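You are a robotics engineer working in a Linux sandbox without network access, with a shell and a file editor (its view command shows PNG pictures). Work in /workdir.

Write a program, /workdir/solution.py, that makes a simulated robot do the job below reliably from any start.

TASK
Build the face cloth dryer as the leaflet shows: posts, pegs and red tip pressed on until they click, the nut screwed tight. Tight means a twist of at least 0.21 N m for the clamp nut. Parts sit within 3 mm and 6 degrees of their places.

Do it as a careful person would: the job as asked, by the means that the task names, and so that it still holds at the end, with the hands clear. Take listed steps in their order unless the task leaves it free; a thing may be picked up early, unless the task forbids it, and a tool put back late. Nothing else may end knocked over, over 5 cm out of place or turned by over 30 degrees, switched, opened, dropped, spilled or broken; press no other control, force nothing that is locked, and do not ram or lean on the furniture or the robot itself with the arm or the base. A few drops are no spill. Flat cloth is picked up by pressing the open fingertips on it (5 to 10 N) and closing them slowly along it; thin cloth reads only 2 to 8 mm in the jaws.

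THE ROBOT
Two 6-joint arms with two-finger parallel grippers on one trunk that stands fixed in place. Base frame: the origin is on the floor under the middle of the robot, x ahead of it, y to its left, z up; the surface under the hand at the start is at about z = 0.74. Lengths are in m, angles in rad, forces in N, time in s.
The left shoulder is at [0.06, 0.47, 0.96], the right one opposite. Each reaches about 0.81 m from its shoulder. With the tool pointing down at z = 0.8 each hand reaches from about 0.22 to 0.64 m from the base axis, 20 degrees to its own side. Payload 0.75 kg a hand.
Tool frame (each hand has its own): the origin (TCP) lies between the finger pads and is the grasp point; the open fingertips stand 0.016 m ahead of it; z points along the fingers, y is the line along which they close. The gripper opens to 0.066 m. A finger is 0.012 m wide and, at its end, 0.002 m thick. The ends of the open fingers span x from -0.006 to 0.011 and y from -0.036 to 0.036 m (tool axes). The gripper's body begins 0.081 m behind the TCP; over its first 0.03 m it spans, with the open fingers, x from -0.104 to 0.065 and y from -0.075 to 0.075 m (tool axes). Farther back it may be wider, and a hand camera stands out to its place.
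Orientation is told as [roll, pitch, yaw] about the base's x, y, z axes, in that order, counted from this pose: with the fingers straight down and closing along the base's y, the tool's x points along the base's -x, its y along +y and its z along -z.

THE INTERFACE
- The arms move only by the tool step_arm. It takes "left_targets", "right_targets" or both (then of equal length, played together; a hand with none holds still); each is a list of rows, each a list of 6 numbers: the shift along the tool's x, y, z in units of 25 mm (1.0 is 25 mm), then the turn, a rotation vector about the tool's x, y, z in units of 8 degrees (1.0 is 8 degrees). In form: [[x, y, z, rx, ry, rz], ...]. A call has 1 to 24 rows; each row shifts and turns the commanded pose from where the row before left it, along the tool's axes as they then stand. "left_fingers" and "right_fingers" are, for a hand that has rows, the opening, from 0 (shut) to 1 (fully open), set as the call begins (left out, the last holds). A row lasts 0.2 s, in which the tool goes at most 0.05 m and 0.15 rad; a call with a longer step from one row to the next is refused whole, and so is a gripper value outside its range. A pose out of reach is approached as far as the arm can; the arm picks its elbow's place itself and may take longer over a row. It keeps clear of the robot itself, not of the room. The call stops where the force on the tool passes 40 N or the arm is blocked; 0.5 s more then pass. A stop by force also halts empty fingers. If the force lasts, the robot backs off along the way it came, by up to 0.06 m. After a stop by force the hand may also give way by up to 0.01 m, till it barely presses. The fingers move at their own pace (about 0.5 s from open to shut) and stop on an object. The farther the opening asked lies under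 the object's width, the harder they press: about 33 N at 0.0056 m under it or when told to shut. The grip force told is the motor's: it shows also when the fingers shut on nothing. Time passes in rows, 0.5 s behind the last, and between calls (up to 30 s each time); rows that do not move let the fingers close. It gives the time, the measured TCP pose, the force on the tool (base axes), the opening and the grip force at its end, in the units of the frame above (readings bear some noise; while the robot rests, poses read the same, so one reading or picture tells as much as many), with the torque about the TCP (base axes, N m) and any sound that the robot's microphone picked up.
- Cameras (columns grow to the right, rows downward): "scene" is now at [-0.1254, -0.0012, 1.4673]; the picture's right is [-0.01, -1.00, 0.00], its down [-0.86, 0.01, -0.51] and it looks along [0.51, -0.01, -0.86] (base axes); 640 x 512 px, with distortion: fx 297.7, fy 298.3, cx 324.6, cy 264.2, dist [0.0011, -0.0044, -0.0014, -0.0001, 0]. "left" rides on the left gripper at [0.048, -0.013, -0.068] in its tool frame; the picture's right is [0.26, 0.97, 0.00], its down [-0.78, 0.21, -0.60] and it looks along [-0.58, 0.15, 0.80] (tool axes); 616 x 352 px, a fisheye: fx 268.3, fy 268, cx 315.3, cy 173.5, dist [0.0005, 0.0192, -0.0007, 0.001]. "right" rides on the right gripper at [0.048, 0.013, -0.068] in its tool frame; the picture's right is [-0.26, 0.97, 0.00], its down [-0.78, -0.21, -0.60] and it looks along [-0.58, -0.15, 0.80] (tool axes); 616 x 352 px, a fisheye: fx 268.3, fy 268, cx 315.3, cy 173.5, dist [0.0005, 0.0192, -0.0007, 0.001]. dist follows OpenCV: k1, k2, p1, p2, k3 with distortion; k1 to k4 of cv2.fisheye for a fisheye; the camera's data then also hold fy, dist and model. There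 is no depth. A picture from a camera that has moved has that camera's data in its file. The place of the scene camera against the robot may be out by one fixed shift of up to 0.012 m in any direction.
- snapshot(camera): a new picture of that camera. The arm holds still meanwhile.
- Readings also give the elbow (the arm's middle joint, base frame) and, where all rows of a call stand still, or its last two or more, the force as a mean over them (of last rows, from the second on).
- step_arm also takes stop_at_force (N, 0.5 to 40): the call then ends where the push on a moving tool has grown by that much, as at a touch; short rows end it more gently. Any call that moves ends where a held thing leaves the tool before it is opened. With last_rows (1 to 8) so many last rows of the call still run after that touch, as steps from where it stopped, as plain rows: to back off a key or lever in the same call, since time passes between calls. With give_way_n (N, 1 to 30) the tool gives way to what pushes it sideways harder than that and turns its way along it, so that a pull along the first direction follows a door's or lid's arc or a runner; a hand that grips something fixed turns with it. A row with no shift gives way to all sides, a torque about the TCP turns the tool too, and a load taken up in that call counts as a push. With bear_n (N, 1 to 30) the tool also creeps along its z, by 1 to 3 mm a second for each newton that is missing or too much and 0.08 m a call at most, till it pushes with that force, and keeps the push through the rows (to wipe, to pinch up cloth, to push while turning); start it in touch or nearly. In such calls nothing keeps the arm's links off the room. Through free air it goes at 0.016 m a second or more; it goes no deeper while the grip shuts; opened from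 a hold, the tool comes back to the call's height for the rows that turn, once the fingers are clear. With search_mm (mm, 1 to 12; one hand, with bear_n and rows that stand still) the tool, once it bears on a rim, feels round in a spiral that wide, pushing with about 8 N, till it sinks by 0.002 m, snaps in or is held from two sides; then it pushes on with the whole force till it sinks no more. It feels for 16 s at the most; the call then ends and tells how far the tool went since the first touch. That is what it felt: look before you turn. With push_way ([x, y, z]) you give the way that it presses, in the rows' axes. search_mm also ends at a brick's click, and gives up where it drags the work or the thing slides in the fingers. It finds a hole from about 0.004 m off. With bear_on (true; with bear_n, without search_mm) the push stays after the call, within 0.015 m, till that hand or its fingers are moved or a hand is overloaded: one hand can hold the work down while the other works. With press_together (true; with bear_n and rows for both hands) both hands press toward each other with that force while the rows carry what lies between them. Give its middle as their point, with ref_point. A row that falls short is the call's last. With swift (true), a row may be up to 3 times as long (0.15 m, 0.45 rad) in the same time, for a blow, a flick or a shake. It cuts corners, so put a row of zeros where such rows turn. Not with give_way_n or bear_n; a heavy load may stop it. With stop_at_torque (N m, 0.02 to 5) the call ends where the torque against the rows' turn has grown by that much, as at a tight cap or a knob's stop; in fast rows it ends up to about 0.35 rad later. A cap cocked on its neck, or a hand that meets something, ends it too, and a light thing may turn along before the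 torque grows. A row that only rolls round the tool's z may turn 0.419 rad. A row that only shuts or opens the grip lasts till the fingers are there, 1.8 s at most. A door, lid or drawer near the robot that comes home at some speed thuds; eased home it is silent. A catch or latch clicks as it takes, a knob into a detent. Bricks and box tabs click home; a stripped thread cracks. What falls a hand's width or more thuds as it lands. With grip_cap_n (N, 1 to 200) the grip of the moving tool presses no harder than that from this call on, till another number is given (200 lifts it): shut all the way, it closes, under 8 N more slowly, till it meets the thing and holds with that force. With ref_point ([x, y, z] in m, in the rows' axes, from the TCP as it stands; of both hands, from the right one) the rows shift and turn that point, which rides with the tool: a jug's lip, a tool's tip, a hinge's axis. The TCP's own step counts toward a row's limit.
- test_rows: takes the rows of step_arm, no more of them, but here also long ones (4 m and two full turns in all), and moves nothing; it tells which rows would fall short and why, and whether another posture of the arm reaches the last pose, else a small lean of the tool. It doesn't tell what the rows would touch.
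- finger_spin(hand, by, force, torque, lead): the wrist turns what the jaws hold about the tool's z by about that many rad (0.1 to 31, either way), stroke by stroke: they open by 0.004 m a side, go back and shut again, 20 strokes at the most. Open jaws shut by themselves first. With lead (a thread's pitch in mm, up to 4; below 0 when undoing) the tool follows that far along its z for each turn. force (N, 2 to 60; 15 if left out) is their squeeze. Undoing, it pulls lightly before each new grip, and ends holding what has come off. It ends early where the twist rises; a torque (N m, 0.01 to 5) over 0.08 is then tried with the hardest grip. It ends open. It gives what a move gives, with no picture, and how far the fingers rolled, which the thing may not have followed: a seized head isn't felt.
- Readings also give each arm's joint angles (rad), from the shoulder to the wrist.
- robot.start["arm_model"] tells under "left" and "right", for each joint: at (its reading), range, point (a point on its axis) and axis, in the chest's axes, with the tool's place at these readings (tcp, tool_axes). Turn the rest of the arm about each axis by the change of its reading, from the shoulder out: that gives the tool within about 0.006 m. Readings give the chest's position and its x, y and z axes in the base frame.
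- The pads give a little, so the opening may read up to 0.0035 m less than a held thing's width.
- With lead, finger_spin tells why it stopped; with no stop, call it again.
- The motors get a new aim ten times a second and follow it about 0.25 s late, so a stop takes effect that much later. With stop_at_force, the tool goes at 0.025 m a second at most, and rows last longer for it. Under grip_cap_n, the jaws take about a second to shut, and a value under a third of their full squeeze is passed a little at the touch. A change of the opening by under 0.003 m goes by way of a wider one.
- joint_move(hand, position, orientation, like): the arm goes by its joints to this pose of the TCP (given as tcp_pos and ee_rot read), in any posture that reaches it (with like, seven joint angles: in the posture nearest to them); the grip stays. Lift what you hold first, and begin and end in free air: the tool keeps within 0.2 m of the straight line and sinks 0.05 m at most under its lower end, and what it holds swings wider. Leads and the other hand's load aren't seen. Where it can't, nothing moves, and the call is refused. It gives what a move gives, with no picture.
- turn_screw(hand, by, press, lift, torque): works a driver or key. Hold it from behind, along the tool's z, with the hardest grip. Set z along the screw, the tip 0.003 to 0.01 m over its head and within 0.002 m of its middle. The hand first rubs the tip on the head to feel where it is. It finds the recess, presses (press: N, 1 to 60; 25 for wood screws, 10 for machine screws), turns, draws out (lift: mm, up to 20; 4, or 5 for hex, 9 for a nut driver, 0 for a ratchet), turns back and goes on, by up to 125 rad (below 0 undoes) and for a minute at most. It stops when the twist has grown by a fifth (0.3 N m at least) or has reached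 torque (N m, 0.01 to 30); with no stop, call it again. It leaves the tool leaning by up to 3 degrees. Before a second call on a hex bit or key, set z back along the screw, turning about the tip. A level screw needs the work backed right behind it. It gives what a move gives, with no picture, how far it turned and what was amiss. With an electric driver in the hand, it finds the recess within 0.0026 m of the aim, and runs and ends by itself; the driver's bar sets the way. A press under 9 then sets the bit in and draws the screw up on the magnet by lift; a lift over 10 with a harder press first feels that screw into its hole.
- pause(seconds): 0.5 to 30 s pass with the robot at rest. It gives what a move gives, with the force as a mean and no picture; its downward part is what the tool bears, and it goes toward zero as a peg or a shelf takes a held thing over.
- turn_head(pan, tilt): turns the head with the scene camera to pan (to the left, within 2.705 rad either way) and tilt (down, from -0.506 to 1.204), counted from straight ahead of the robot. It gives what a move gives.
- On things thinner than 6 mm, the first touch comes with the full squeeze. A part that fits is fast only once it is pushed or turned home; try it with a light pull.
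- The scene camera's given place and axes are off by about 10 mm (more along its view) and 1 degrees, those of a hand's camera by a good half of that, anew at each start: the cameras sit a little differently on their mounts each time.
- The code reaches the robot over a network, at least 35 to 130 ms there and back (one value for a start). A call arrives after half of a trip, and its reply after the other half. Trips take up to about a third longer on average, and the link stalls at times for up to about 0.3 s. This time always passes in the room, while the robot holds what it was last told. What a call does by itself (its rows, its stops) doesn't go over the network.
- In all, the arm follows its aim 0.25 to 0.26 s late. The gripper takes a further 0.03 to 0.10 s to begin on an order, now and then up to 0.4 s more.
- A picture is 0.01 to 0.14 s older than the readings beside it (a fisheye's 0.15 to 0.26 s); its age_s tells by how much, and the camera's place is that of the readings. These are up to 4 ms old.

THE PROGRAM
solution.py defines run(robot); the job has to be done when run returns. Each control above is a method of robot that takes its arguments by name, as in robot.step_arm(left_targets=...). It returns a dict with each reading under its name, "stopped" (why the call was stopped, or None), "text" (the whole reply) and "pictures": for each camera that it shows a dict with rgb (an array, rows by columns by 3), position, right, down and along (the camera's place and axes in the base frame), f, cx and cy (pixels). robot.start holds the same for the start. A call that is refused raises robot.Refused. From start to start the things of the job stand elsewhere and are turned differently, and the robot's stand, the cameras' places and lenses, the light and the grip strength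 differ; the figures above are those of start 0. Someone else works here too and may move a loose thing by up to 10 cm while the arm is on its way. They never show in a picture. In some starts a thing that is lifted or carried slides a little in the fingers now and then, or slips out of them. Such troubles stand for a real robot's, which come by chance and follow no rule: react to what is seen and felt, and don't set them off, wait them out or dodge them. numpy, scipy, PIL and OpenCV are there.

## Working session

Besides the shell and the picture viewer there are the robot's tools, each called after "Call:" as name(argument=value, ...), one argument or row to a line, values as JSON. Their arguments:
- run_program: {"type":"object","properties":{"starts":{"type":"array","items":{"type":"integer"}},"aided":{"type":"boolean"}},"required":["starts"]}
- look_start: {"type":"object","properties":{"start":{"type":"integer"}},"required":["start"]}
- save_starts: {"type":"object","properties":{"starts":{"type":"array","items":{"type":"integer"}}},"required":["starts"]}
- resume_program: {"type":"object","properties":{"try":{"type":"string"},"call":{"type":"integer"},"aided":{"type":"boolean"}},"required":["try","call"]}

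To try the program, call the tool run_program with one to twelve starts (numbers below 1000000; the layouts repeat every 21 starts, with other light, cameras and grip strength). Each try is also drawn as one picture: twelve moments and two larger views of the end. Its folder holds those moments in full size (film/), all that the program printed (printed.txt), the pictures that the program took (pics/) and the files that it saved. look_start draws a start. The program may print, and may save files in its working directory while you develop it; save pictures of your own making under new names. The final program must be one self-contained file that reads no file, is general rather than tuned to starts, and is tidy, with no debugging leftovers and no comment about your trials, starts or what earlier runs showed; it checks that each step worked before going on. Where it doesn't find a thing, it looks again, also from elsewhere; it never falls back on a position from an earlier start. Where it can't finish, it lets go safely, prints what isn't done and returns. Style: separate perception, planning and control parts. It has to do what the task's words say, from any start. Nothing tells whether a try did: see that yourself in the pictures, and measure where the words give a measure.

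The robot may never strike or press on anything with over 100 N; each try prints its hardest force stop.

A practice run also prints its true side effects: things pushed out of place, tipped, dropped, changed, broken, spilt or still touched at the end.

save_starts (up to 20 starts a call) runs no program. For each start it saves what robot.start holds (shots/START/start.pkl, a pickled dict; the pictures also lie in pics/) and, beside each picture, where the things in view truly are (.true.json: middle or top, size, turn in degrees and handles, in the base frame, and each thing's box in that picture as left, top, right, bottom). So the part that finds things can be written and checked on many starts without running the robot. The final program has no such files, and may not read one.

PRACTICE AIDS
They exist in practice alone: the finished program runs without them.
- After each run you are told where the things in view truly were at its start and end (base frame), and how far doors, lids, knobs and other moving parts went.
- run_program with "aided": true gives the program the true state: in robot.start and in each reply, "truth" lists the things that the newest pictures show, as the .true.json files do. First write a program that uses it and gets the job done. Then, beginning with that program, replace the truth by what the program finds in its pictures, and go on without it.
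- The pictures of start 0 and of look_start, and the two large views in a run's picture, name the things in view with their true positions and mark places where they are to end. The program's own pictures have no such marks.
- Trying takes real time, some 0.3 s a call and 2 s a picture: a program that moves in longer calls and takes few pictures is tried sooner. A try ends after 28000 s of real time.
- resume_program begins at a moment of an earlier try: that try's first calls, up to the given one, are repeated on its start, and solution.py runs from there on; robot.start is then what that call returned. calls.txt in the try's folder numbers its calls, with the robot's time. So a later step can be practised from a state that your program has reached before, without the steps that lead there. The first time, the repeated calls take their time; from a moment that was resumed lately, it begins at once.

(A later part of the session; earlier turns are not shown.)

```bash
cd /workdir; cat src/h_planner.py
```

```text
# ======================================================================
# Planning: grasps, routes, places and viewpoints
# ======================================================================

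class Trouble(Exception):
    """A step did not go as planned."""


class World:
    """What is known of the table and of the things on it."""

    def __init__(self, hands):
        self.hands, self.parts = hands, make_parts()
        self.height = 0.74
        self.stand = Body("robot's stand", slab_shape(-300, 190, -700, 700, -300, 0), pose=shift(z=0.85))
        self.table = Body("table", slab_shape(0, 900, 0, 1800, -60, 0))
        self.wall = Body("wall", slab_shape(-700, 900, -200, -30, -100, 900))
        self.neighbour = Body("next table", slab_shape(0, 900, 1270, 1800, 0, 110))
        self.set_table(shift(0.25, -0.59, self.height))
        self.board, self.rack = Body("board", board_shape(), "wood"), Body("rack", rack_shape(), "wood")
        self.leaflet = Body("leaflet", leaflet_shape(), "white")
        self.foot = self.parts["foot"][0]
        self.surveyed = self.foot_placed = False
        self.imagined = []

    def set_table(self, corner):
        """Place the table by its near right corner, with the wall on its right and the next table on its left."""
        self.table.pose = self.wall.pose = self.neighbour.pose = corner
        self.front_edge = corner[0, 3] + corner[0, 1] * (-0.1 - corner[1, 3])

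    def things(self, *without):
        """All that has a known place, but for the robot and the bare table."""
        every = [self.board, self.rack, self.leaflet] + [part for parts in self.parts.values() for part in parts]
        return [body for body in every if body.pose is not None and body not in without]

    def obstacles(self, *without):
        return [self.table, self.stand, self.wall, self.neighbour] + self.imagined + self.things(*without)

    def finished(self, site):
        """The bodies of the dryer as it will stand at this site, by name."""
        bodies = {"foot": [self.foot.moved(frame(self.foot.pose[:3, :3], site))]}
        for name, under, seats in STEPS:
            bodies[name] = [self.parts[name][0].moved(parent.pose @ seat) for parent in bodies[under] for seat in seats]
        return bodies

    @contextmanager
    def imagining(self, dryer, name):
        """Take the dryer as an obstacle, as far as it will be built when the last part of this name is fetched."""
        names = list(dryer)[:list(dryer).index(name) + (len(dryer[name]) > 1)]
        self.imagined = [body for earlier in names for body in dryer[earlier]]
        try:
            yield
        finally:
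            self.imagined = []

    def built(self):
        return [self.foot] + [part for parts in self.parts.values() for part in parts if part.parent]

    def above(self, part):
        """A part of the dryer and all that it carries."""
        return [part] + [body for other in self.built() if other.parent is part for body in self.above(other)]

    def correct(self, part, pose):
        """Give a part of the dryer a new pose. What it carries follows, and a post draws along what is under it."""
        twist, upper = offset(pose, part.pose), self.above(part)
        change = nudge(shift(*part.pose[:3, 3]), twist) @ shift(*-part.pose[:3, 3])
        drawn = shift(*twist[:3] * (part.name != "arm"))
        for body in self.built():
            body.pose = (change if body in upper else drawn) @ body.pose

    def open_steps(self):
        """The leaflet's steps that are not done: the part's name, and the free places for it."""
        steps = []
        for name, under, seats in STEPS:
            places = [(parent, seat) for parent in self.parts[under] for seat in seats if not any(
                part.parent is parent and np.allclose(part.seat[:3, 3], seat[:3, 3], atol=MM) for part in self.parts[name])]
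            steps += [(name, places)] if places else []
        return steps

    def loose(self, *without):
        return [body for body in self.things(self.foot, *without) if isinstance(body, Part) and not body.parent]


class Choices:
    """For each grip of a kind, the cheapest way to take it up or to set it down with one hand."""

    def __init__(self, hand, poses, costs, postures, gaps):
        """costs, postures and gaps have a row for each pose of the part and a column for each grip."""
        self.hand, self.which = hand, costs.argmin(0)
        column = np.arange(costs.shape[1])
        self.poses, self.costs = poses[self.which], costs[self.which, column]
        self.postures, self.gaps = postures[self.which, column], gaps[self.which, column]


class Planner:
    HOVER, LIFT, BACK = 55 * MM, 35 * MM, 35 * MM
    HANDOVER, REGRASP = 0.9, 1.2

    def __init__(self, world, rng):
        self.world, self.rng = world, rng

    def _choices(self, hand, poses, grips, widths, lift, back, rate, exact=False):
        """Rate all reachable pairs of pose and grip, with the fingers well apart or, failing that, less.

        Exact moves need a well bent wrist.
        """
        tools = (poses[:, None] @ grips).reshape(-1, 4, 4)
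        widths = np.tile(widths, len(poses))
        postures, strain = hand.postures(tools, raised(tools, lift), tools @ shift(z=-back))
        strain = strain + 1.5 * exact * ramp(np.abs(postures[:, 4]), 0.6, 0.25)
        live = np.flatnonzero(np.isfinite(strain) & (apply_each(tools, EZ * -0.14)[:, 2] > self.world.height + 0.04))
        tall = self.world.obstacles(*(part for part in self.world.loose() if part.colour or part in (hand.load, hand.other.load)))
        for step in (0, back / 2, back):
            live = live[hand.link_room(hand.nearest(tools[live] @ shift(z=-step), postures[live]), tall, 5 * MM) > 0]
        costs, gaps = np.full(len(tools), np.inf), np.zeros(len(tools))
        for gap, extra in ((Kind.GAP, 0.0), (2.3 * MM, 0.5)):
            cost = strain[live] + extra + rate(tools[live], widths[live], gap)
            better = cost < costs[live]
            costs[live[better]], gaps[live[better]] = cost[better], gap
            live = live[cost > strain[live] + 0.5]
        shape = (len(poses), len(grips))
        return Choices(hand, poses, costs.reshape(shape), postures.reshape(*shape, 6), gaps.reshape(shape))

    @staticmethod
    def _rate(checks, cost=0.0):
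        """Add penalties for lack of room to a cost. Each check: tools, openings, obstacles, least and ample room, weight."""
        cost = cost + np.zeros(len(checks[0][0]))
        for tools, openings, obstacles, least, ample, weight in checks:
            live = np.flatnonzero(np.isfinite(cost))
            room = gripper_room(tools[live], openings[live], obstacles, ample)
            cost[live] += np.where(room > least, weight * ramp(room, ample, least) ** 2, np.inf)
        return cost

    def pickings(self, hand, part, pose=None):
        """The ways to pick the part up from where it lies, or from another pose."""
        kind, pose = part.kind, part.pose if pose is None else pose
        loose = self.world.loose(part)
        firm = self.world.obstacles(part, *loose)

        def rate(tools, widths, gap):
            wide = widths + 2 * gap
            return self._rate([(tools, wide, firm, 0.6 * MM, 1.2 * MM, 0.2), (tools, widths, firm, 0.4 * MM, 0.5 * MM, 0),
                               (tools @ shift(z=-5 * MM), wide, firm, 0.6 * MM, 4 * MM, 1),
                               (tools, wide, loose, -3 * MM, 3 * MM, 3), (tools, widths, loose, -3 * MM, 1 * MM, 2)] +
                              [(trip, wide, firm + loose, -1 * MM, 4 * MM, 1) for trip in
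                               (tools @ shift(z=-15 * MM), tools @ shift(z=-30 * MM), raised(tools, 15 * MM))] +
                              [(trip, wide, firm + loose, 4 * MM, 10 * MM, 0.5) for trip in
                               (tools @ shift(z=-self.HOVER), raised(tools, self.LIFT))])

        tools, widths, costs, _ = kind.approaches
        choices = self._choices(hand, pose @ kind.shape.copies, tools, widths, self.LIFT, self.HOVER, rate)
        under_another = kind.cloud.room(raised(pose, 6 * MM)[None], loose, 0.0)[0] < -1.5 * MM
        choices.costs += costs + 2.0 * under_another
        return choices

    def placings(self, hand, part, goals, joining, held=False):
        """The ways to join the part, or to put it down, at any of the goals; for the grip in hand or for all."""
        kind, obstacles = part.kind, self.world.obstacles(part)
        if held:
            grips, widths, flaws = hand.grip[None], np.array([hand.width]), np.array([kind.flaw_of(hand.grip)])
        else:
            grips, widths, flaws = kind.grips, kind.widths, kind.flaws + 0.5 * kind.weakness
        flaws = flaws if joining else np.zeros(len(grips))
        lift = kind.lift if joining else self.LIFT
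        least, ample = (1.5 * MM, 6 * MM) if joining else (-1 * MM, 0)

        def rate(tools, widths, gap):
            wide = widths + 2 * gap
            return self._rate([(tools, wide, obstacles, least, ample, 0.6)] +
                              [(trip, wide, obstacles, 2 * MM, 6 * MM, 0.4) for trip in
                               (tools @ shift(z=-15 * MM), raised(tools, lift / 2))] +
                              [(trip, wide, obstacles, 4 * MM, 10 * MM, 0.4) for trip in
                               (tools @ shift(z=-self.BACK), raised(tools, lift))])

        poses = (np.array(goals)[:, None] @ kind.shape.copies).reshape(-1, 4, 4)
        usable = np.where(np.isfinite(flaws)[:, None, None], grips, np.nan)
        choices = self._choices(hand, poses, usable, widths, lift, self.BACK, rate, exact=joining)
        choices.costs += flaws
        choices.which //= len(kind.shape.copies)
        return choices

    @staticmethod
    def partners(kind, grip, width):
        """For each grip of the kind, the cost of sharing the part with this one, and the best copy of it."""
        grips = (kind.shape.copies[:, None] @ kind.grips).reshape(-1, 4, 4)
        wide = np.tile(kind.widths + 2 * kind.GAP, len(kind.shape.copies))
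        cost = np.where(grips[:, :3, 2] @ grip[:3, 2] < 0.5, 0.0, np.inf)
        for mine, theirs in ((0, 0), (0, 0.025), (0.025, 0)):
            live = np.flatnonzero(np.isfinite(cost))
            room = gripper_room(grips[live] @ shift(z=-theirs), wide[live],
                                gripper_bodies(grip @ shift(z=-mine), width + 2 * kind.GAP), 12 * MM)
            cost[live] = np.maximum(cost[live], np.where(room > 4 * MM, 0.6 * ramp(room, 12 * MM, 4 * MM), np.inf))
        cost = cost.reshape(-1, len(kind.grips))
        return cost.min(0), cost.argmin(0)

    def prospects(self, part, goals):
        """For each hand and grip, the cost of joining the part with at most 0, 1 and 2 handovers on the way."""
        kind, hands = part.kind, self.world.hands
        levels = [{hand: self.placings(hand, part, goals, joining=True).costs for hand in hands}]
        for _ in range(0 if kind.stands else 2):
            level = {hand: costs.copy() for hand, costs in levels[-1].items()}
            for hand in hands:
                onward = levels[-1][hand.other] + kind.weakness
                for i in varied(kind.grips, onward, 14):
                    if i not in kind.partners:
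                        kind.partners[i] = self.partners(kind, kind.grips[i], kind.widths[i])[0]
                    np.minimum(level[hand], self.HANDOVER + kind.partners[i] + onward[i], out=level[hand])
            levels.append(level)
        return levels

    def best_pick(self, parts, onward, poses=None):
        """Of all parts, hands and grips the cheapest, counting the way onward: cost, part, choices, grip."""
        options = [(np.inf, None, None, None)]
        for part, pose in zip(parts, poses or [None] * len(parts)):
            for hand in self.world.hands:
                if np.isfinite(onward[hand]).any():
                    choices = self.pickings(hand, part, pose)
                    total = choices.costs + onward[hand][part.kind.approaches[3]] + part.failures * self.rng.random(len(choices.costs)) * 0.5
                    options.append((total.min() + 0.3 * part.failures, part, choices, total.argmin()))
        return min(options, key=lambda option: option[0])

    def spots(self, part, rate, keep_off=(), anyhow=False):
        """For one free place after another, best first by their rating, the poses in which the part may rest there."""
        world, shape, cloud = self.world, part.shape, part.kind.cloud
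        boards = [world.board, world.rack]
        others = world.things(part, *boards) + list(keep_off)
        places = apply(world.table.pose, grid([0.03, 0.05 + shape.radius, 0], [0.5, 1.08 - shape.radius, 0], 0.012).reshape(-1, 3))
        places[:, 2] = ground_at(places, boards, world.height)
        room = np.min([body.shape.distance(apply(inv(body.pose), places + EZ * height))
                       for body in others for height in (4 * MM, 12 * MM)], 0)
        score = np.where(room > 0.02, rate(places) + 0.5 * ramp(room - shape.radius, 0.045, 0), np.inf)
        corners = np.vstack(shape.corners) - shape.middle
        flat = [R for R in shape.rests if np.ptp(corners @ R[2]) < 1.1 * shape.radius]
        lying = shape.rests[:1] if part.kind.stands else flat if anyhow else shape.rests[1:3]
        turns = [rz(yaw) @ R for R in lying for yaw in np.arange(0, 360, 30 if shape.symmetry == 1 else 360) * DEG]
        rests = np.array([frame(R, -EZ * (corners @ R[2]).min()) for R in turns])
        outlines = corners @ rests[:, :3, :3].transpose(0, 2, 1) * (1 + 8 * MM / shape.radius)
        for i in np.argsort(score)[:np.isfinite(score).sum()]:
            if np.isfinite(score[i]):
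                around = places[i] + outlines
                level = (ground_at(around, boards, world.height) == places[i, 2]) & (around[..., 0] > world.front_edge + 0.01)
                poses = shift(*places[i]) @ rests[level.all(1)] @ shift(*-shape.middle)
                poses = poses[cloud.room(raised(poses, 8 * MM), boards, 8 * MM) > 7 * MM]
                poses = poses[cloud.room(poses, others, 15 * MM) > 14 * MM]
                if len(poses):
                    score[np.linalg.norm(places - places[i], axis=1) < 0.04] = np.inf
                    yield list(poses)

    def handy_spots(self, part, hand, site, keep_off=(), anyhow=False):
        """Free places that are easy for this hand, not far from the part and not near the dryer's site."""
        def rate(places):
            from_site, from_part = (np.linalg.norm((places - point)[:, :2], axis=1) for point in (site, part.middle))
            return 8 * np.abs(hand.reach(places) - 0.42) + 2 * ramp(from_site, 0.3, 0.1) + from_part

        return self.spots(part, rate, keep_off, anyhow)

    def best_move(self, part, poses):
        """The cheapest way for one hand to take the part to one of these poses: cost, choices, grip."""
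        ends = {hand: self.placings(hand, part, poses, joining=False).costs for hand in self.world.hands}
        imagined, self.world.imagined = self.world.imagined, []
        cost, _, choices, i = self.best_pick([part], ends)
        self.world.imagined = imagined
        return cost, choices, i

    def ferry_spots(self, part, onward):
        """Free places, best first, from which a hand can take the part onward; and what that costs."""
        receiver = min(onward, key=lambda hand: onward[hand].min())
        near_part = receiver.reach(part.middle) < 0.7

        def rate(places):
            far = [hand.reach(places) for hand in (receiver, receiver.other)]
            return 3 * ramp(far[0], 0.48, 0.75) ** 2 + (0.2 if near_part else 2) * ramp(far[1], 0.5, 0.75) ** 2

        spots = list(islice(self.spots(part, rate), 8))
        costs = [self.best_pick([part], onward, poses[:1])[0] for poses in spots]
        return [(costs[i], spots[i]) for i in np.argsort(costs) if np.isfinite(costs[i])]

    def _drag_ways(self, part):
        """Free straight ways along which a part may be dragged, best first by how it can be taken at their end."""
        world, cloud, others = self.world, part.kind.cloud, self.world.things(part) + [self.world.wall]
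        ways = np.array([[*way, 0] for length in (0.03, 0.055, 0.09) for way in regular(24, length)])
        stations = np.array([shift(*way * share + EZ * 3 * MM) for way in ways for share in np.linspace(0, 1, 8)]) @ part.pose
        room = cloud.room(stations, others, 2.5 * MM).reshape(len(ways), -1)
        ways = ways[(room.min(1) > room[:, 0] - MM) & (part.middle[0] + ways[:, 0] > world.front_edge + part.shape.radius)]
        reach = np.min([hand.reach(part.middle + ways) for hand in world.hands], 0)
        best = np.argsort(np.abs(reach - 0.45))[:10]
        anyhow = {hand: np.zeros(len(part.kind.grips)) for hand in world.hands}
        costs = [min(self.best_pick([part], anyhow, [shift(*way) @ part.pose])[0], 3) for way in ways[best]]
        return ways[best[np.argsort(costs + 10 * np.abs(reach[best] - 0.45))]]

    def dragging(self, part, count=3000):
        """How to drag a part with the shut fingertips pressed on its top: hand, posture, tool and way; or None."""
        world, skin = self.world, apply(part.pose, part.kind.cloud.points.reshape(-1, 3))
        spine, obstacles = part.pose @ (shift(*part.shape.middle) if part.shape.spine is None else part.shape.spine), world.obstacles(part)
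        spots = apply(spine, EZ * self.rng.uniform(-0.3, 0.3, (count, 1)) * part.shape.radius)
        spots[:, 2] = skin[np.argsort(np.linalg.norm(skin[:, :2] - spine[:2, 3], axis=1))[:len(skin) // 5], 2].max()
        hand = min(world.hands, key=lambda hand: hand.reach(part.middle))
        tools = self._pointing(hand, spots, [-0.8, -1.1, -np.pi], [0.8, 0, np.pi])
        tools[:, :3, 3] = spots - tools[:, :3, :3] @ FINGERTIP + np.abs(tools[:, 2, :1]) * EZ * 5 * MM
        for way in self._drag_ways(part):
            stations = [shift(*way * share - unit(way) * 3 * MM) @ tools for share in (0, 0.5, 1)]
            postures, costs = hand.postures(*stations, raised(stations[0], self.LIFT), raised(stations[-1], self.LIFT))
            costs = self._rate([(station, np.zeros(count), obstacles, 1.5 * MM, 8 * MM, 0.5) for station in stations], costs)
            costs[hand.link_room(np.nan_to_num(postures), obstacles, 5 * MM) <= 0] = np.inf
            if np.isfinite(costs.min()):
                return hand, postures[costs.argmin()], stations[0][costs.argmin()], way
        return None

    def meeting(self, giver, grip, count=12000):
        """Postures of both hands for a handover to this grip, or None."""
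        world, taker, part = self.world, giver.other, giver.load
        poses = np.tile(np.eye(4), (count, 1, 1))
        poses[:, :3, :3] = Rotation.random(count, self.rng).as_matrix()
        poses[:, :3, 3] = self.rng.uniform([world.front_edge + 0.1, -0.25, world.height + 0.1],
                                           [world.front_edge + 0.28, 0.25, world.height + 0.52], (count, 3))
        poses = poses @ shift(*-part.shape.middle)
        mine, theirs = poses @ giver.grip, poses @ grip
        (given, cost), (taken, strain) = (hand.postures(tools, tools @ shift(z=-self.HOVER))
                                          for hand, tools in ((giver, mine), (taker, theirs)))
        cost = cost + strain + 1.5 * poses[:, 2, 3] + 0.05 * np.abs(given - giver.joints).max(1)
        order, obstacles = np.argsort(np.nan_to_num(cost, nan=np.inf))[:np.isfinite(cost).sum()], world.obstacles(part)
        for first in range(0, len(order), 300):
            best = order[first:first + 300]
            for hand, q in ((giver, given), (taker, taken)):
                best = best[hand.room(q[best], obstacles, 31 * MM) > 30 * MM]
            for i in best:
                if min(giver.link_room(given[i], taker.bodies(taken[i]), 0.02)[0],
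                       taker.link_room(taken[i], giver.bodies(given[i]), 0.02)[0]) > 0.01:
                    return given[i], taken[i]
        return None

    def _pointing(self, hand, targets, low, high):
        """Randomly turned tool frames; their yaw counts from the bearing of each target, their pitch from straight down."""
        bearing = np.arctan2(*(targets - hand.shoulder)[:, 1::-1].T)
        angles = self.rng.uniform(low, high, (len(targets), 3)) + bearing[:, None] * EX
        tools = np.tile(np.eye(4), (len(targets), 1, 1))
        tools[:, :3, :3] = Rotation.from_euler("ZYZ", angles + [0, np.pi, 0]).as_matrix()
        return tools

    def views(self, hand, targets, distances, elevations, obstacles, margin):
        """Random free postures, one try for each target, from which the camera looks at it; and their strain."""
        mount = hand.rig.mount
        tools = self._pointing(hand, targets, [-1.3, -1.7, -np.pi], [1.3, 0.5, np.pi])
        sight = tools[:, :3, :3] @ mount[:3, :3] @ unit([0, -0.2, 1])
        eyes = targets - sight * self.rng.uniform(*distances, (len(targets), 1))
        tools[:, :3, 3] = eyes - tools[:, :3, :3] @ mount[:3, 3]
        steep = np.arcsin(-sight[:, 2]) / DEG
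        postures, strain = hand.postures(tools[(steep > elevations[0]) & (steep < elevations[1])])
        postures, strain = postures[np.isfinite(strain)], strain[np.isfinite(strain)]
        free = hand.room(postures, obstacles, margin + MM) > margin
        return postures[free], strain[free]

    def best_view(self, hand, points, blockers, obstacles, eye, depth):
        """A posture from which the camera sees most of these points, across the sight from another eye; or None."""
        middle = points.mean(0)
        near = 0.1 + np.ptp(points, axis=0).max() / 3
        postures, strain = self.views(hand, np.tile(middle, (1200, 1)), (near, near + depth), (10, 60), obstacles, 22 * MM)
        eyes = (hand.tools(postures) @ hand.rig.mount)[:, :3, 3]
        cost = 0.4 * strain + 0.12 * np.abs(postures - hand.joints).max(1) + 4 * np.linalg.norm(eyes - middle, axis=1)
        cost += 0.8 * (unit(eyes - middle) @ unit(eye - middle)) ** 2
        best = np.argsort(cost)[:40]
        hidden = np.array([hidden_share(points, eyes[i], blockers) for i in best])
        return postures[best[np.argmin(cost[best] + 2 * hidden)]] if len(best) else None

    def survey_views(self, hands, lenses, cells, count, obstacles):
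        """For each hand a round of varied postures; together they see each cell from several sides."""
        options = []
        for hand in hands:
            targets = cells[self.rng.integers(len(cells), size=1500)]
            postures, strain = self.views(hand, targets, (0.2, 0.33), (42, 80), obstacles, 30 * MM)
            for q, cost, camera in list(zip(postures, strain, hand.tools(postures) @ hand.rig.mount))[:250]:
                seen, lens = apply(inv(camera), cells), lenses[hand]
                sharp = np.minimum(1, (0.26 / np.linalg.norm(seen, axis=1)) ** 2.5)
                options.append((hand, q, cost, camera, lens.lookup(lens.clear, lens.pixels(seen)) * sharp))
        rounds, covering = {hand: [] for hand in hands}, np.zeros(len(cells))
        if not options:
            return rounds
        sights, turns = np.array([o[4] for o in options]), np.array([o[3][:3, :3] for o in options])
        appeal = np.exp(-0.4 * np.array([o[2] for o in options]))
        for _ in range(count):
            best = np.argmax(appeal * (np.exp(-covering / 1.5) * (1 - np.exp(-sights / 1.5))).sum(1))
            hand, q = options[best][:2]
            rounds[hand].append(q)
            covering += sights[best]
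            alike = ramp((turns * turns[best]).sum((1, 2)), 1.8, 3)
            appeal *= np.where([o[0] is hand for o in options], 0.9 - 0.45 * alike, 1)
        return {hand: shortest_round(hand.joints, postures) for hand, postures in rounds.items()}

    def foot_site(self):
        """Where the foot should stand: one hand must reach straight down onto the nut, and the other come near."""
        world = self.world
        left, right = world.board.middle[1], world.rack.middle[1]
        places = grid([world.front_edge + 0.07, right, 0], [0.65, left, 0], 2 * MM).reshape(-1, 3) + EZ * world.height
        places = np.vstack([places, world.foot.pose[:3, 3]])
        reach = np.sort([hand.reach(places) for hand in world.hands], 0)
        cost = 12 * np.maximum(reach[0] - 0.475, 0) + 100 * np.maximum(reach[0] - 0.495, 0) + 2 * reach[1] - 0.7 * (places[:, 1] > 0)
        cost += 20 * np.maximum(world.front_edge + 0.09 - places[:, 0], 0)
        for board in (world.board, world.rack):
            beside = np.abs(apply(inv(board.pose), places[:-1]) - board.shape.middle) - (board.shape.high - board.shape.middle)
            cost[:-1] += np.where(np.linalg.norm(np.maximum(beside[:, :2], 0), axis=1) > 0.088, 0, 50)
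        cost[-1] -= 0.3
        return places[cost.argmin()]


def varied(grips, costs, count):
    """The indices of some cheap grips that differ from each other."""
    costs, chosen = costs.copy(), []
    while len(chosen) < count and np.isfinite(costs.min()):
        i = costs.argmin()
        chosen.append(i)
        apart = np.linalg.norm(grips[:, :3, 2] - grips[i, :3, 2], axis=1) + np.linalg.norm(grips[:, :3, 3] - grips[i, :3, 3], axis=1) / 0.04
        costs += 0.3 * ramp(apart, 0.9, 0.2)
        costs[i] = np.inf
    return chosen


def shortest_round(start, postures):
    """The postures in an order that keeps the way from the start short."""
    ordered, left = [start], list(postures)
    while left:
        ordered.append(left.pop(int(np.argmin([np.abs(q - ordered[-1]).max() for q in left]))))
    return ordered[1:]


def hidden_share(points, eye, blockers):
    hidden = np.zeros(len(points), bool)
    for body in blockers:
        back = inv(body.pose)
        hidden |= body.shape.hides(apply(back, points), apply(back, eye))
    return hidden.mean()
```

```bash
cd /workdir; cat src/g_parts.py src/j_scout.py
```

```text
# ======================================================================
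# Planning: the parts, how they are held and where they go
# ======================================================================

def pinch(centre, closing, width, tilts, depths, lever=0.0, along=None):
    """Grasps that close on a spot, with the tool tilted about the closing line from pointing down.

    Depths tell how far the fingertips reach past the spot, in mm. The lever tells, in mm, how far a
    push along the joint's axis passes the grip; it is None where the grip is unfit for joining.
    """
    down = along if along is not None else -EZ if abs(closing[2]) < 0.5 else EX
    grasps = []
    for tilt, depth, flip in product(tilts, depths, (1, -1)):
        z, y = rot(np.multiply(closing, tilt * DEG)) @ down, np.multiply(closing, flip)
        pose = frame(np.c_[np.cross(y, z), y, z], np.multiply(centre, MM)) @ shift(*(EZ * depth * MM - FINGERTIP))
        flaw = np.inf if lever is None else lever / 30 + 0.25 * (1 + z[2])
        grasps.append((pose, width * MM, 0.5 * ramp(depth, 5, 0) ** 2, flaw))
    return grasps


def round_pinch(height, width, depths, turns=1):
    return [grasp for k in range(turns) for grasp in
            pinch((0, 0, height), rz(k * np.pi / 3 / turns) @ EY, width, (0, 10, 20, 30, 40, 50, 60), depths)]


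ALL_ROUND = range(0, 360, 15)


def leaning_pinch(centre, closing, along, width, height):
    """Weak grasps on the edges of a bar, for when the tool has to lean across it."""
    grasps = []
    for lean in np.array([-22, -12, 12, 22]) * DEG:
        across = width * np.cos(lean) + height * abs(np.sin(lean))
        grasps += [(pose, wide, 0.5 + 2 * abs(lean), flaw) for pose, wide, _, flaw in
                   pinch(centre, rot(along * lean) @ closing, across, ALL_ROUND, (0,), lever=None, along=along)]
    return grasps


def corner_pinch(centre, closing, width):
    """Shallow grasps with a corner of the fingertips, on a bar that lies on its side, for when the tool has to lean far along it."""
    return [grasp for lean, depth in ((35, -0.6), (45, -1.8), (54, -3.2)) for grasp in
            pinch(centre, closing, width, (lean, -lean, 180 + lean, 180 - lean), (depth,), lever=None, along=EY)]


def arm_grasps():
    grasps = pinch((1, 0, 5), EY, 8.6, ALL_ROUND, (1, 3.5), lever=1)
    for x in (18, 32, 46, 60, 74, 84):
        grasps += pinch((x, 0, 5), EY, 8.6, ALL_ROUND, (1, 3.5), lever=None)
        grasps += pinch((x, 0, 5), EZ, 9.9, ALL_ROUND, (1, 3), lever=x if x < 40 else None)
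    grasps += pinch((0, 0, -8), EY, 9.6, ALL_ROUND, (1, 3.5), lever=None) + pinch((0, 0, -9), EX, 11.1, ALL_ROUND, (1, 3.5), lever=None)
    grasps += pinch((94.4, 0, 16.5), EX, 6.6, ALL_ROUND, (0.5, 2.5), lever=None)
    grasps += [grasp for x in (18, 32, 48, 64, 80) for grasp in corner_pinch((x, 0, 5), EZ, 9.9)]
    return grasps + [grasp for x in (20, 48, 76) for grasp in leaning_pinch((x, 0, 5), EZ, EX, 9.9, 8.6)]


def peg_grasps():
    grasps = pinch((0, 0, 8), EY, 14.9, ALL_ROUND, (1, 4), lever=0) + pinch((7.6, 0, 8), EX, 30.3, ALL_ROUND, (1, 4), lever=3)
    for z, thick in ((-27, 9.8), (-16, 11)):
        grasps += pinch((16, 0, z), EX, thick, ALL_ROUND, (1, 4), lever=None) + corner_pinch((16, 0, z), EX, thick)
        grasps += pinch((16, 0, z), EY, 10.4, ALL_ROUND, (1, 4), lever=None)
    grasps += pinch((16, 0, 22), EX, 15, ALL_ROUND, (1, 4), lever=None) + pinch((-1, 0, 6.85), EZ, 13.7, ALL_ROUND, (1, 3), lever=None)
    return grasps + leaning_pinch((16, 0, -18), EX, EZ, 11, 10.3)


def nut_grasps():
    """Only grips along the wrist's axis can turn it."""
    aslant = [(*grasp[:3], np.inf) for grasp in round_pinch(8.5, 31, (1.5, 4))]
    return aslant + [(pose @ shift(FINGERTIP[0]), *rest) for pose, *rest in pinch((0, 0, 8.5), EY, 31, (0,), (5,))]


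def post_grasps(heights):
    return [grasp for z in heights for grasp in pinch((0, 0, z), EX, 19, range(0, 105, 15), (7,), lever=z / 15)]


class Kind:
    """A sort of part. It meets its counterpart at `entry` over its seat and is clear of it at `clear`."""

    GAP = 4.5 * MM

    def __init__(self, shape, colour, grasps, entry=0.0, clear=None, clicks=False, stands=True, spare=20, slack=2.5):
        self.shape, self.colour, self.clicks, self.stands = shape, colour, clicks, stands
        self.entry, self.clear = entry * MM, (clear or entry) * MM
        self.lift, self.slack = self.clear + spare * MM, slack * MM
        self.cloud = Cloud(np.vstack(shape.skins(max(2.5 * MM, shape.radius / 14))), 0.0)
        poses, widths, weakness, flaws = (np.array(column) for column in zip(*grasps))
        fits = self._fits(poses, widths)
        self.grips, self.widths, self.weakness, self.flaws = poses[fits], widths[fits], weakness[fits], flaws[fits]
        self.partners = {}

    def _fits(self, poses, widths):
        """Whether the fingers can come round the part to each pose and close to that width."""
        itself = [Body("", self.shape, pose=np.eye(4))]
        fits = gripper_room(poses, widths + 2 * MM, itself) > -0.5 * MM
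        for back in (0, 0.012, 0.03):
            fits[fits] = gripper_room(poses[fits] @ shift(z=-back), widths[fits] + 2 * self.GAP, itself) > 2 * MM
        return fits

    @cached_property
    def approaches(self):
        """The ways to take the part from the table: tool frames, widths, costs and the grips that they end in.

        Beside the grips themselves, the fingers may straddle a bar askew: it swings into line as they close.
        """
        ways = [(self.grips, self.widths, self.weakness, np.arange(len(self.grips)))]
        if self.shape.spine is not None:
            tips, steep = apply_each(self.grips, FINGERTIP), np.abs(self.grips[:, 1, 2])
            on_spine = apply(inv(self.shape.spine), tips)
            across = np.abs(self.grips[:, :3, 1] @ self.shape.spine[:3, 2]) < 0.1
            plain = (np.linalg.norm(on_spine[:, :2], axis=1) < 2 * MM) & across & (steep > 0.55) & (steep < 0.9)
            for angle in np.array([-52, -40, -25, 25, 40, 52]) * DEG:
                left = np.flatnonzero(plain)
                for width in np.arange(16, 57, 4) * MM:
                    poses = np.array([shift(*tips[i]) @ frame(ry(angle), ry(angle) @ -tips[i]) @ self.grips[i] for i in left]).reshape(-1, 4, 4)
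                    fits = self._fits(poses, np.full(len(left), width))
                    ways.append((poses[fits], np.full(fits.sum(), width), self.weakness[left[fits]] + 0.5 + abs(angle), left[fits]))
                    left = left[~fits]
        return [np.concatenate(column) for column in zip(*ways)]

    def flaw_of(self, grip):
        """The flaw of the listed grip that is most like this one."""
        grips = (self.shape.copies[:, None] @ self.grips).reshape(-1, 4, 4)
        apart = np.linalg.norm(apply_each(grips, FINGERTIP) - apply(grip, FINGERTIP), axis=1) / 0.03
        return self.flaws[np.argmin(apart + np.linalg.norm(grips[:, :3, :3] - grip[:3, :3], axis=(1, 2))) % len(self.grips)]


class Part(Body):
    def __init__(self, name, kind):
        super().__init__(name, kind.shape, kind.colour)
        self.kind = kind
        self.parent = self.seat = self.last_seen = self.fault = None
        self.failures = self.doubts = self.setbacks = 0

    def lose(self):
        self.last_seen, self.pose, self.parent = self.middle, None, None


def make_parts():
    """The parts by name."""
    kinds = {
        "foot": Kind(foot_shape(), "dark", round_pinch(24, 29.2, (8,), 4)),
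        "dish": Kind(dish_shape(), "teal", round_pinch(13, 39.5, (2, 4, 5.2)), 24),
        "short post": Kind(short_post_shape(), None, post_grasps((50, 75, 100)), 22, clicks=True, stands=False),
        "coupler": Kind(coupler_shape(), "teal", round_pinch(22, 26.8, (7,), 4), 16, clicks=True),
        "threaded post": Kind(threaded_post_shape(), None, post_grasps((40, 62, 84)), 16, clicks=True, stands=False),
        "hub": Kind(hub_shape(), "white", round_pinch(29, 28, (3, 6), 4), 34.4, 70.4),
        "arm": Kind(arm_shape(), "teal", arm_grasps(), 15.9, stands=False),
        "cover": Kind(cover_shape(), "white", round_pinch(10, 36.4, (2.5, 5)), 30.1, 39.4, slack=4),
        "nut": Kind(nut_shape(), "dark", nut_grasps(), 23.4, spare=13),
        "red tip": Kind(tip_shape(), "red", round_pinch(9, 17, (2, 5)), 8.6, clicks=True),
        "peg": Kind(peg_shape(), "yellow", peg_grasps(), 10.9, clicks=True, stands=False),
    }
    return {name: [Part(name, kind) for _ in range(6 if name in ("arm", "peg") else 1)] for name, kind in kinds.items()}


# The leaflet's steps: each part, the part that it goes on, and its seats there.
STEPS = [
    ("dish", "foot", [shift(z=12 * MM)]),
    ("short post", "foot", [shift(z=14 * MM)]),
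    ("coupler", "short post", [shift(z=117 * MM)]),
    ("threaded post", "coupler", [shift(z=22 * MM)]),
    ("hub", "threaded post", [shift(z=91.6 * MM)]),
    ("arm", "hub", [frame(rz(k * np.pi / 3)) @ shift(28.3 * MM, 0, 20 * MM) for k in range(6)]),
    ("cover", "threaded post", [shift(z=122.6 * MM)]),
    ("nut", "threaded post", [shift(z=138.6 * MM)]),
    ("red tip", "threaded post", [shift(z=153.6 * MM)]),
    ("peg", "arm", [shift(94.4 * MM, 0, 9.7 * MM)]),
]


# ======================================================================
# Looking: taking pictures where they are needed, and keeping the world up to date
# ======================================================================

def held_doubt(hand):
    """How far a held part may lie from where it is thought to: it can slide on the pads and turn between them."""
    tool = hand.tool
    to_middle = about_origin(apply(tool, FINGERTIP) - hand.load.middle)
    return to_middle @ spread([3, 1, 3], [4, 8, 2.5], tool[:3, :3]) @ to_middle.T


def square_up(hand):
    """Lay the pads flat on a part that is held for joining, with its axis along or across them; tell the doubt that is left."""
    part, closing, tip = hand.load, hand.tool[:3, 1], apply(hand.tool, FINGERTIP)
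    axis = part.pose[:3, 2]
    along = abs(axis @ closing) > 0.7
    across = hand.tool[:3, 2] if along else unit(axis - closing * (axis @ closing))
    part.pose = frame(turn_onto(axis, closing * np.sign(axis @ closing) if along else across), tip) @ shift(*-tip) @ part.pose
    hand.grip, to_middle = inv(part.pose) @ hand.tool, about_origin(tip - part.middle)
    turns = [0.7, 8, 0.7 if along else 3]
    return to_middle @ spread([3, 0.7, 3], turns, np.c_[np.cross(closing, across), closing, across]) @ to_middle.T


class Scout:
    FAINT, SURE, PLAIN = 0.35, 0.45, 0.57

    def __init__(self, link, world, planner, mover, rng):
        self.link, self.world, self.planner, self.mover, self.rng = link, world, planner, mover, rng
        self.overview = None
        self.lenses = {hand: Picture(link.robot.start["pictures"][hand.name], hand.rig, hand.joints, WIDE_OPEN)
                       for hand in world.hands}

    def _layer(self, height):
        """An obstacle that stands for all that may lie on the table unseen."""
        return Body("unseen", slab_shape(0, 700, 0, 1500, -20, height), pose=self.world.table.pose)

    def _corners(self):
        world = self.world
        return (np.array([world.front_edge - 0.01, world.table.pose[1, 3] + 0.02]),
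                np.array([world.rack.middle[0] + 0.27, world.board.middle[1] + 0.3]))

    def survey(self):
        """Find the boards, learn the errors of both arms and their cameras, and find every part."""
        world = self.world
        for hand in world.hands:
            self.mover.travel(hand, hand.rest, WIDE_OPEN, [self._layer(150)], may_send_away=False)
        self.overview = self._find_furniture()
        pictures = self._tour(*self._corners(), 16)
        self._calibrate(pictures, self.overview)
        self._find(pictures, *self._corners())
        every = [body for body in world.things(world.leaflet) if body.colour]
        Fit(pictures, {body: spread(3, 5) if isinstance(body, Part) else spread([3, 3, 0.3], [0.1, 0.1, 1]) for body in every},
            world.things(*every), rigs=[hand.rig for hand in world.hands]).run((), (2, 1.5, 1.2))
        if self.missing():
            self._search(*self._corners(), 12)

    def _find_furniture(self):
        world = self.world
        for pan, tilt in ((-0.1, 0.95), (-0.1, 0.8), (0.1, 1.05)):
            self.link.call("turn_head", pan=pan, tilt=tilt)
            picture = self.link.scene_picture()
            balance_white(picture.rig, [picture], world.height)
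            boards = self._boards_in(picture)
            if not boards:
                continue
            world.board.pose, world.rack.pose = (board.pose for board in boards)
            world.leaflet.pose = find_leaflet(picture, world.leaflet.shape, world.height, world.rack.pose)
            corner = self._table_corner([picture])
            if corner is not None and world.leaflet.pose is not None:
                world.set_table(corner @ shift(y=15 * MM))
                self._expect_posts()
                return picture
        raise Trouble("the table and its two boards are not to be seen")

    def _boards_in(self, picture):
        """Copies of the board and of the rack, placed where the picture shows them; none if it does not."""
        world = self.world
        boards = [body.moved(middle @ shift(*-body.shape.middle[:2]))
                  for body, middle in zip((world.board, world.rack), find_boards(picture, world.height) or ())]
        if boards:
            Fit([picture], {body: spread([12, 12, 0.5], [0.1, 0.1, 2]) for body in boards}, steady=True).run((8, 5, 3), (2, 1.5))
        return boards

    def _table_corner(self, pictures):
        """The frame at the table's near right corner, or None."""
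        x, y, z = *self.world.rack.pose[:2, 3], self.world.height
        front = find_table_edge(pictures, shift(x - 0.08, y, z), (-0.3, 0.6))
        side = find_table_edge(pictures, frame(rz(np.pi / 2), (x, y - 0.42, z)), (-0.4, 0.04))
        return None if front is None or side is None else front @ shift(y=apply(inv(front), side[:3, 3])[1])

    def _expect_posts(self):
        for name, y in (("short post", 0.0), ("threaded post", -60 * MM)):
            self.world.parts[name][0].pose = self.world.board.pose @ frame(rz(np.pi / 2), (0, y, 0))

    def _tour(self, low, high, count):
        """Pictures of a stretch of the table, from the hands that hold nothing."""
        world, unseen = self.world, [self._layer(55)]
        hands = [hand for hand in world.hands if not hand.load]
        cells = grid([*low, world.height], [*high, world.height], max(np.max(high - low) / 45, 0.01)).reshape(-1, 3)
        pictures = []
        for hand, postures in self.planner.survey_views(hands, self.lenses, cells, count, world.obstacles() + unseen).items():
            for q in postures:
                try:
                    self.mover.make_room(hand, [q])
                    self.mover.travel(hand, q, WIDE_OPEN, unseen)
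                    pictures.append(self.link.picture(hand))
                except Trouble as trouble:
                    print("a view is left out:", trouble)
            if postures:
                self.mover.rest(hand)
        return pictures

    def _calibrate(self, pictures, overview):
        """Fit the rigs to the fingers and the boards, then the other fixed things to the pictures."""
        world, rigs = self.world, [hand.rig for hand in self.world.hands]
        for rig in rigs:
            own = [picture for picture in pictures if picture.rig is rig]
            balance_white(rig, own, world.height)
            Fit(own[:4], {}, rigs=[rig], steady=True).run((40, 25, 15, 8), (4, 3, 2))
            for picture in own:
                picture.refresh()
            balance_white(rig, own, world.height)
        boards = {body: spread([15, 15, 0.3], [0.1, 0.1, 2]) for body in (world.board, world.rack)}
        Fit(pictures, boards, rigs=rigs).run((50, 35, 20, 12, 8, 5), (4, 3, 2, 1.5, 1.2))
        Fit(pictures, {world.leaflet: spread([20, 20, 0.5], [0.1, 0.1, 3])}, steady=True).run((25, 15, 8, 4), (3, 2))
        Fit([overview], {body: spread(0.1, 0.01) for body in boards}, rigs=[overview.rig], steady=True).run((12, 8, 5, 3), (2, 1.5))
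        corner = self._table_corner(pictures + [overview])
        if corner is not None:
            world.set_table(corner)
        self._expect_posts()
        for name in ("short post", "threaded post"):
            post = world.parts[name][0]
            Fit(best_pictures(pictures, post, 5), {post: spread([1.5, 1.5, 0.7], [1, 1, 2])}, world.things(post)).run()
        for lens in self.lenses.values():
            lens.refresh()

    def _find(self, pictures, low, high):
        """Look for all parts that have no known place."""
        world = self.world
        finder = Finder(pictures, world.things(), world.height, self.rng)
        for name in ("foot", "dish", "hub", "cover", "coupler", "red tip", "nut", "peg", "arm"):
            missing = [part for part in world.parts[name] if part.pose is None]
            if missing:
                near = np.maximum(low, [world.front_edge + 0.01, -9]) if missing[0].colour == "dark" else low
                finder.find(missing, near, high, upright=missing[0].kind.stands)

    def missing(self):
        return [part for parts in self.world.parts.values() for part in parts if part.pose is None]

    def _search(self, low, high, count):
        """Look for the missing parts on a stretch of the table, from new viewpoints."""
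        low, high = np.maximum(low, self._corners()[0]), np.minimum(high, self._corners()[1])
        if (high > low).all():
            note(" search", [part.name for part in self.missing()], low, high)
            self._find(self._tour(low, high, count), low, high)

    def _follow_boards(self):
        """If someone has moved a board, measure it anew, with all that lay on it."""
        world = self.world
        for hand in world.hands:
            self.mover.rest(hand)
        picture = self.link.scene_picture(self.overview.rig)
        for board, seen in zip((world.board, world.rack), self._boards_in(picture)):
            change, others = seen.pose @ inv(board.pose), world.built()
            corners = apply(board.pose, board.shape.corners[-1])
            note(" board", board.name, np.abs(apply(change, corners) - corners).max(), support([picture], seen, others), support([picture], board, others))
            if np.abs(apply(change, corners) - corners).max() < 12 * MM or (
                    support([picture], seen, others)[0] < support([picture], board, others)[0] + 0.1):
                continue
            lying = world.loose(*(hand.load for hand in world.hands))
            riders = [part for part in lying if ground_at(part.middle[None], [board], 0.0)[0]]
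            for body in [board] + riders:
                body.pose = change @ body.pose
            low, high = board.middle[:2] - 0.22, board.middle[:2] + 0.22
            pictures = self._tour(np.maximum(low, self._corners()[0]), high, 10)
            Fit(pictures, {board: spread([8, 8, 0.3], [0.1, 0.1, 1.5])}, steady=True).run((20, 12, 8, 5), (3, 2, 1.5, 1.2))
            for part in riders:
                part.pose = board.pose @ inv(seen.pose) @ part.pose
            for part in lying:
                if part.colour and (np.abs(part.middle - board.middle) < 0.21).all():
                    part.pose = None
            self._find(pictures, np.maximum(low, self._corners()[0]), high)

    def search_missing(self, wanted):
        """Look for parts that were just lost, first near by; and all over the table if none of the wanted name is at hand."""
        world = self.world
        lost = [part for part in self.missing() if part.last_seen is not None]
        if lost or not any(hand.load for hand in world.hands):
            self._follow_boards()
        for part in lost:
            if part.pose is None:
                self._search(part.last_seen[:2] - 0.14, part.last_seen[:2] + 0.14, 5)
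            part.last_seen = None
        spare = [part for part in world.parts[wanted] if part.pose is not None and not part.parent]
        if not spare or world.foot.pose is None or any(part.pose is None for part in lost):
            self._search(*self._corners(), 12)

    def measure(self, pictures, doubts, anchor=0, reconsider=False):
        """Fit bodies to the pictures, exactly so in one picture's frame; tell how well each is confirmed."""
        others = self.world.things(*(member for body in doubts for member in body.members))
        Fit(pictures, doubts, others, anchor=pictures[anchor], jitter=7).lock_on(self.rng).run((), (1.5, 1.2, 1.2))
        for body in doubts:
            if reconsider and body.shape.spine is not None:
                Judge(pictures, body, others).reconsider(body)
            if body.shape.symmetry == 6 and len(body.members) == 1:
                body.pose = body.pose @ frame(rz(turn_of_holes(pictures, body, others + list(doubts))))
        return [support(pictures, body, others + list(doubts))[0] for body in doubts]

    def measure_joined(self, pictures, part, guide):
        """Fit a part and the guide that it is in as one body, then each by itself within the joint's play."""
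        pair, relative = together(guide.members + [part]), inv(guide.pose) @ part.pose
        self.measure(pictures, {pair: spread(3, [1, 1, 3])})
        guide.pose, part.pose = pair.pose, pair.pose @ relative
        return self.measure(pictures, {part: spread([0.7, 0.7, 2.5], [2, 2, 3]), guide: spread([0.5, 0.5, 1.5], 0.3)})

    def measure_crown(self, pictures):
        """Measure the threaded post with all that it carries, which turns a little in its joints."""
        post = self.world.parts["threaded post"][0]
        crown = together(self.world.above(post))
        share, = self.measure(pictures, {crown: spread([3, 3, 2], [1, 1, 8])})
        note("  crown %.2f" % share, fmt(offset(crown.pose, post.pose)))
        if share > self.FAINT:
            self.world.correct(post, crown.pose)

    def watch(self, hand, points, acting, postures):
        """Bring a hand to where it sees these points, clear of the acting hand in all those postures."""
        world = self.world
        sweep = [body for q in postures for body in acting.bodies(q)]
        blockers = acting.bodies(postures[0]) + [body for body in world.things(acting.load) if body.middle[2] > 0.8]
        eye = (acting.rig.tool(postures[0]) @ acting.rig.mount)[:3, 3]
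        for depth in (0.1, 0.15, 0.25):
            q = self.planner.best_view(hand, points, blockers, world.obstacles() + sweep, eye, depth)
            try:
                if q is not None:
                    self.mover.travel(hand, q, WIDE_OPEN, may_send_away=False)
                    return True
            except Trouble as trouble:
                print("a view is left out:", trouble)
        return False
```

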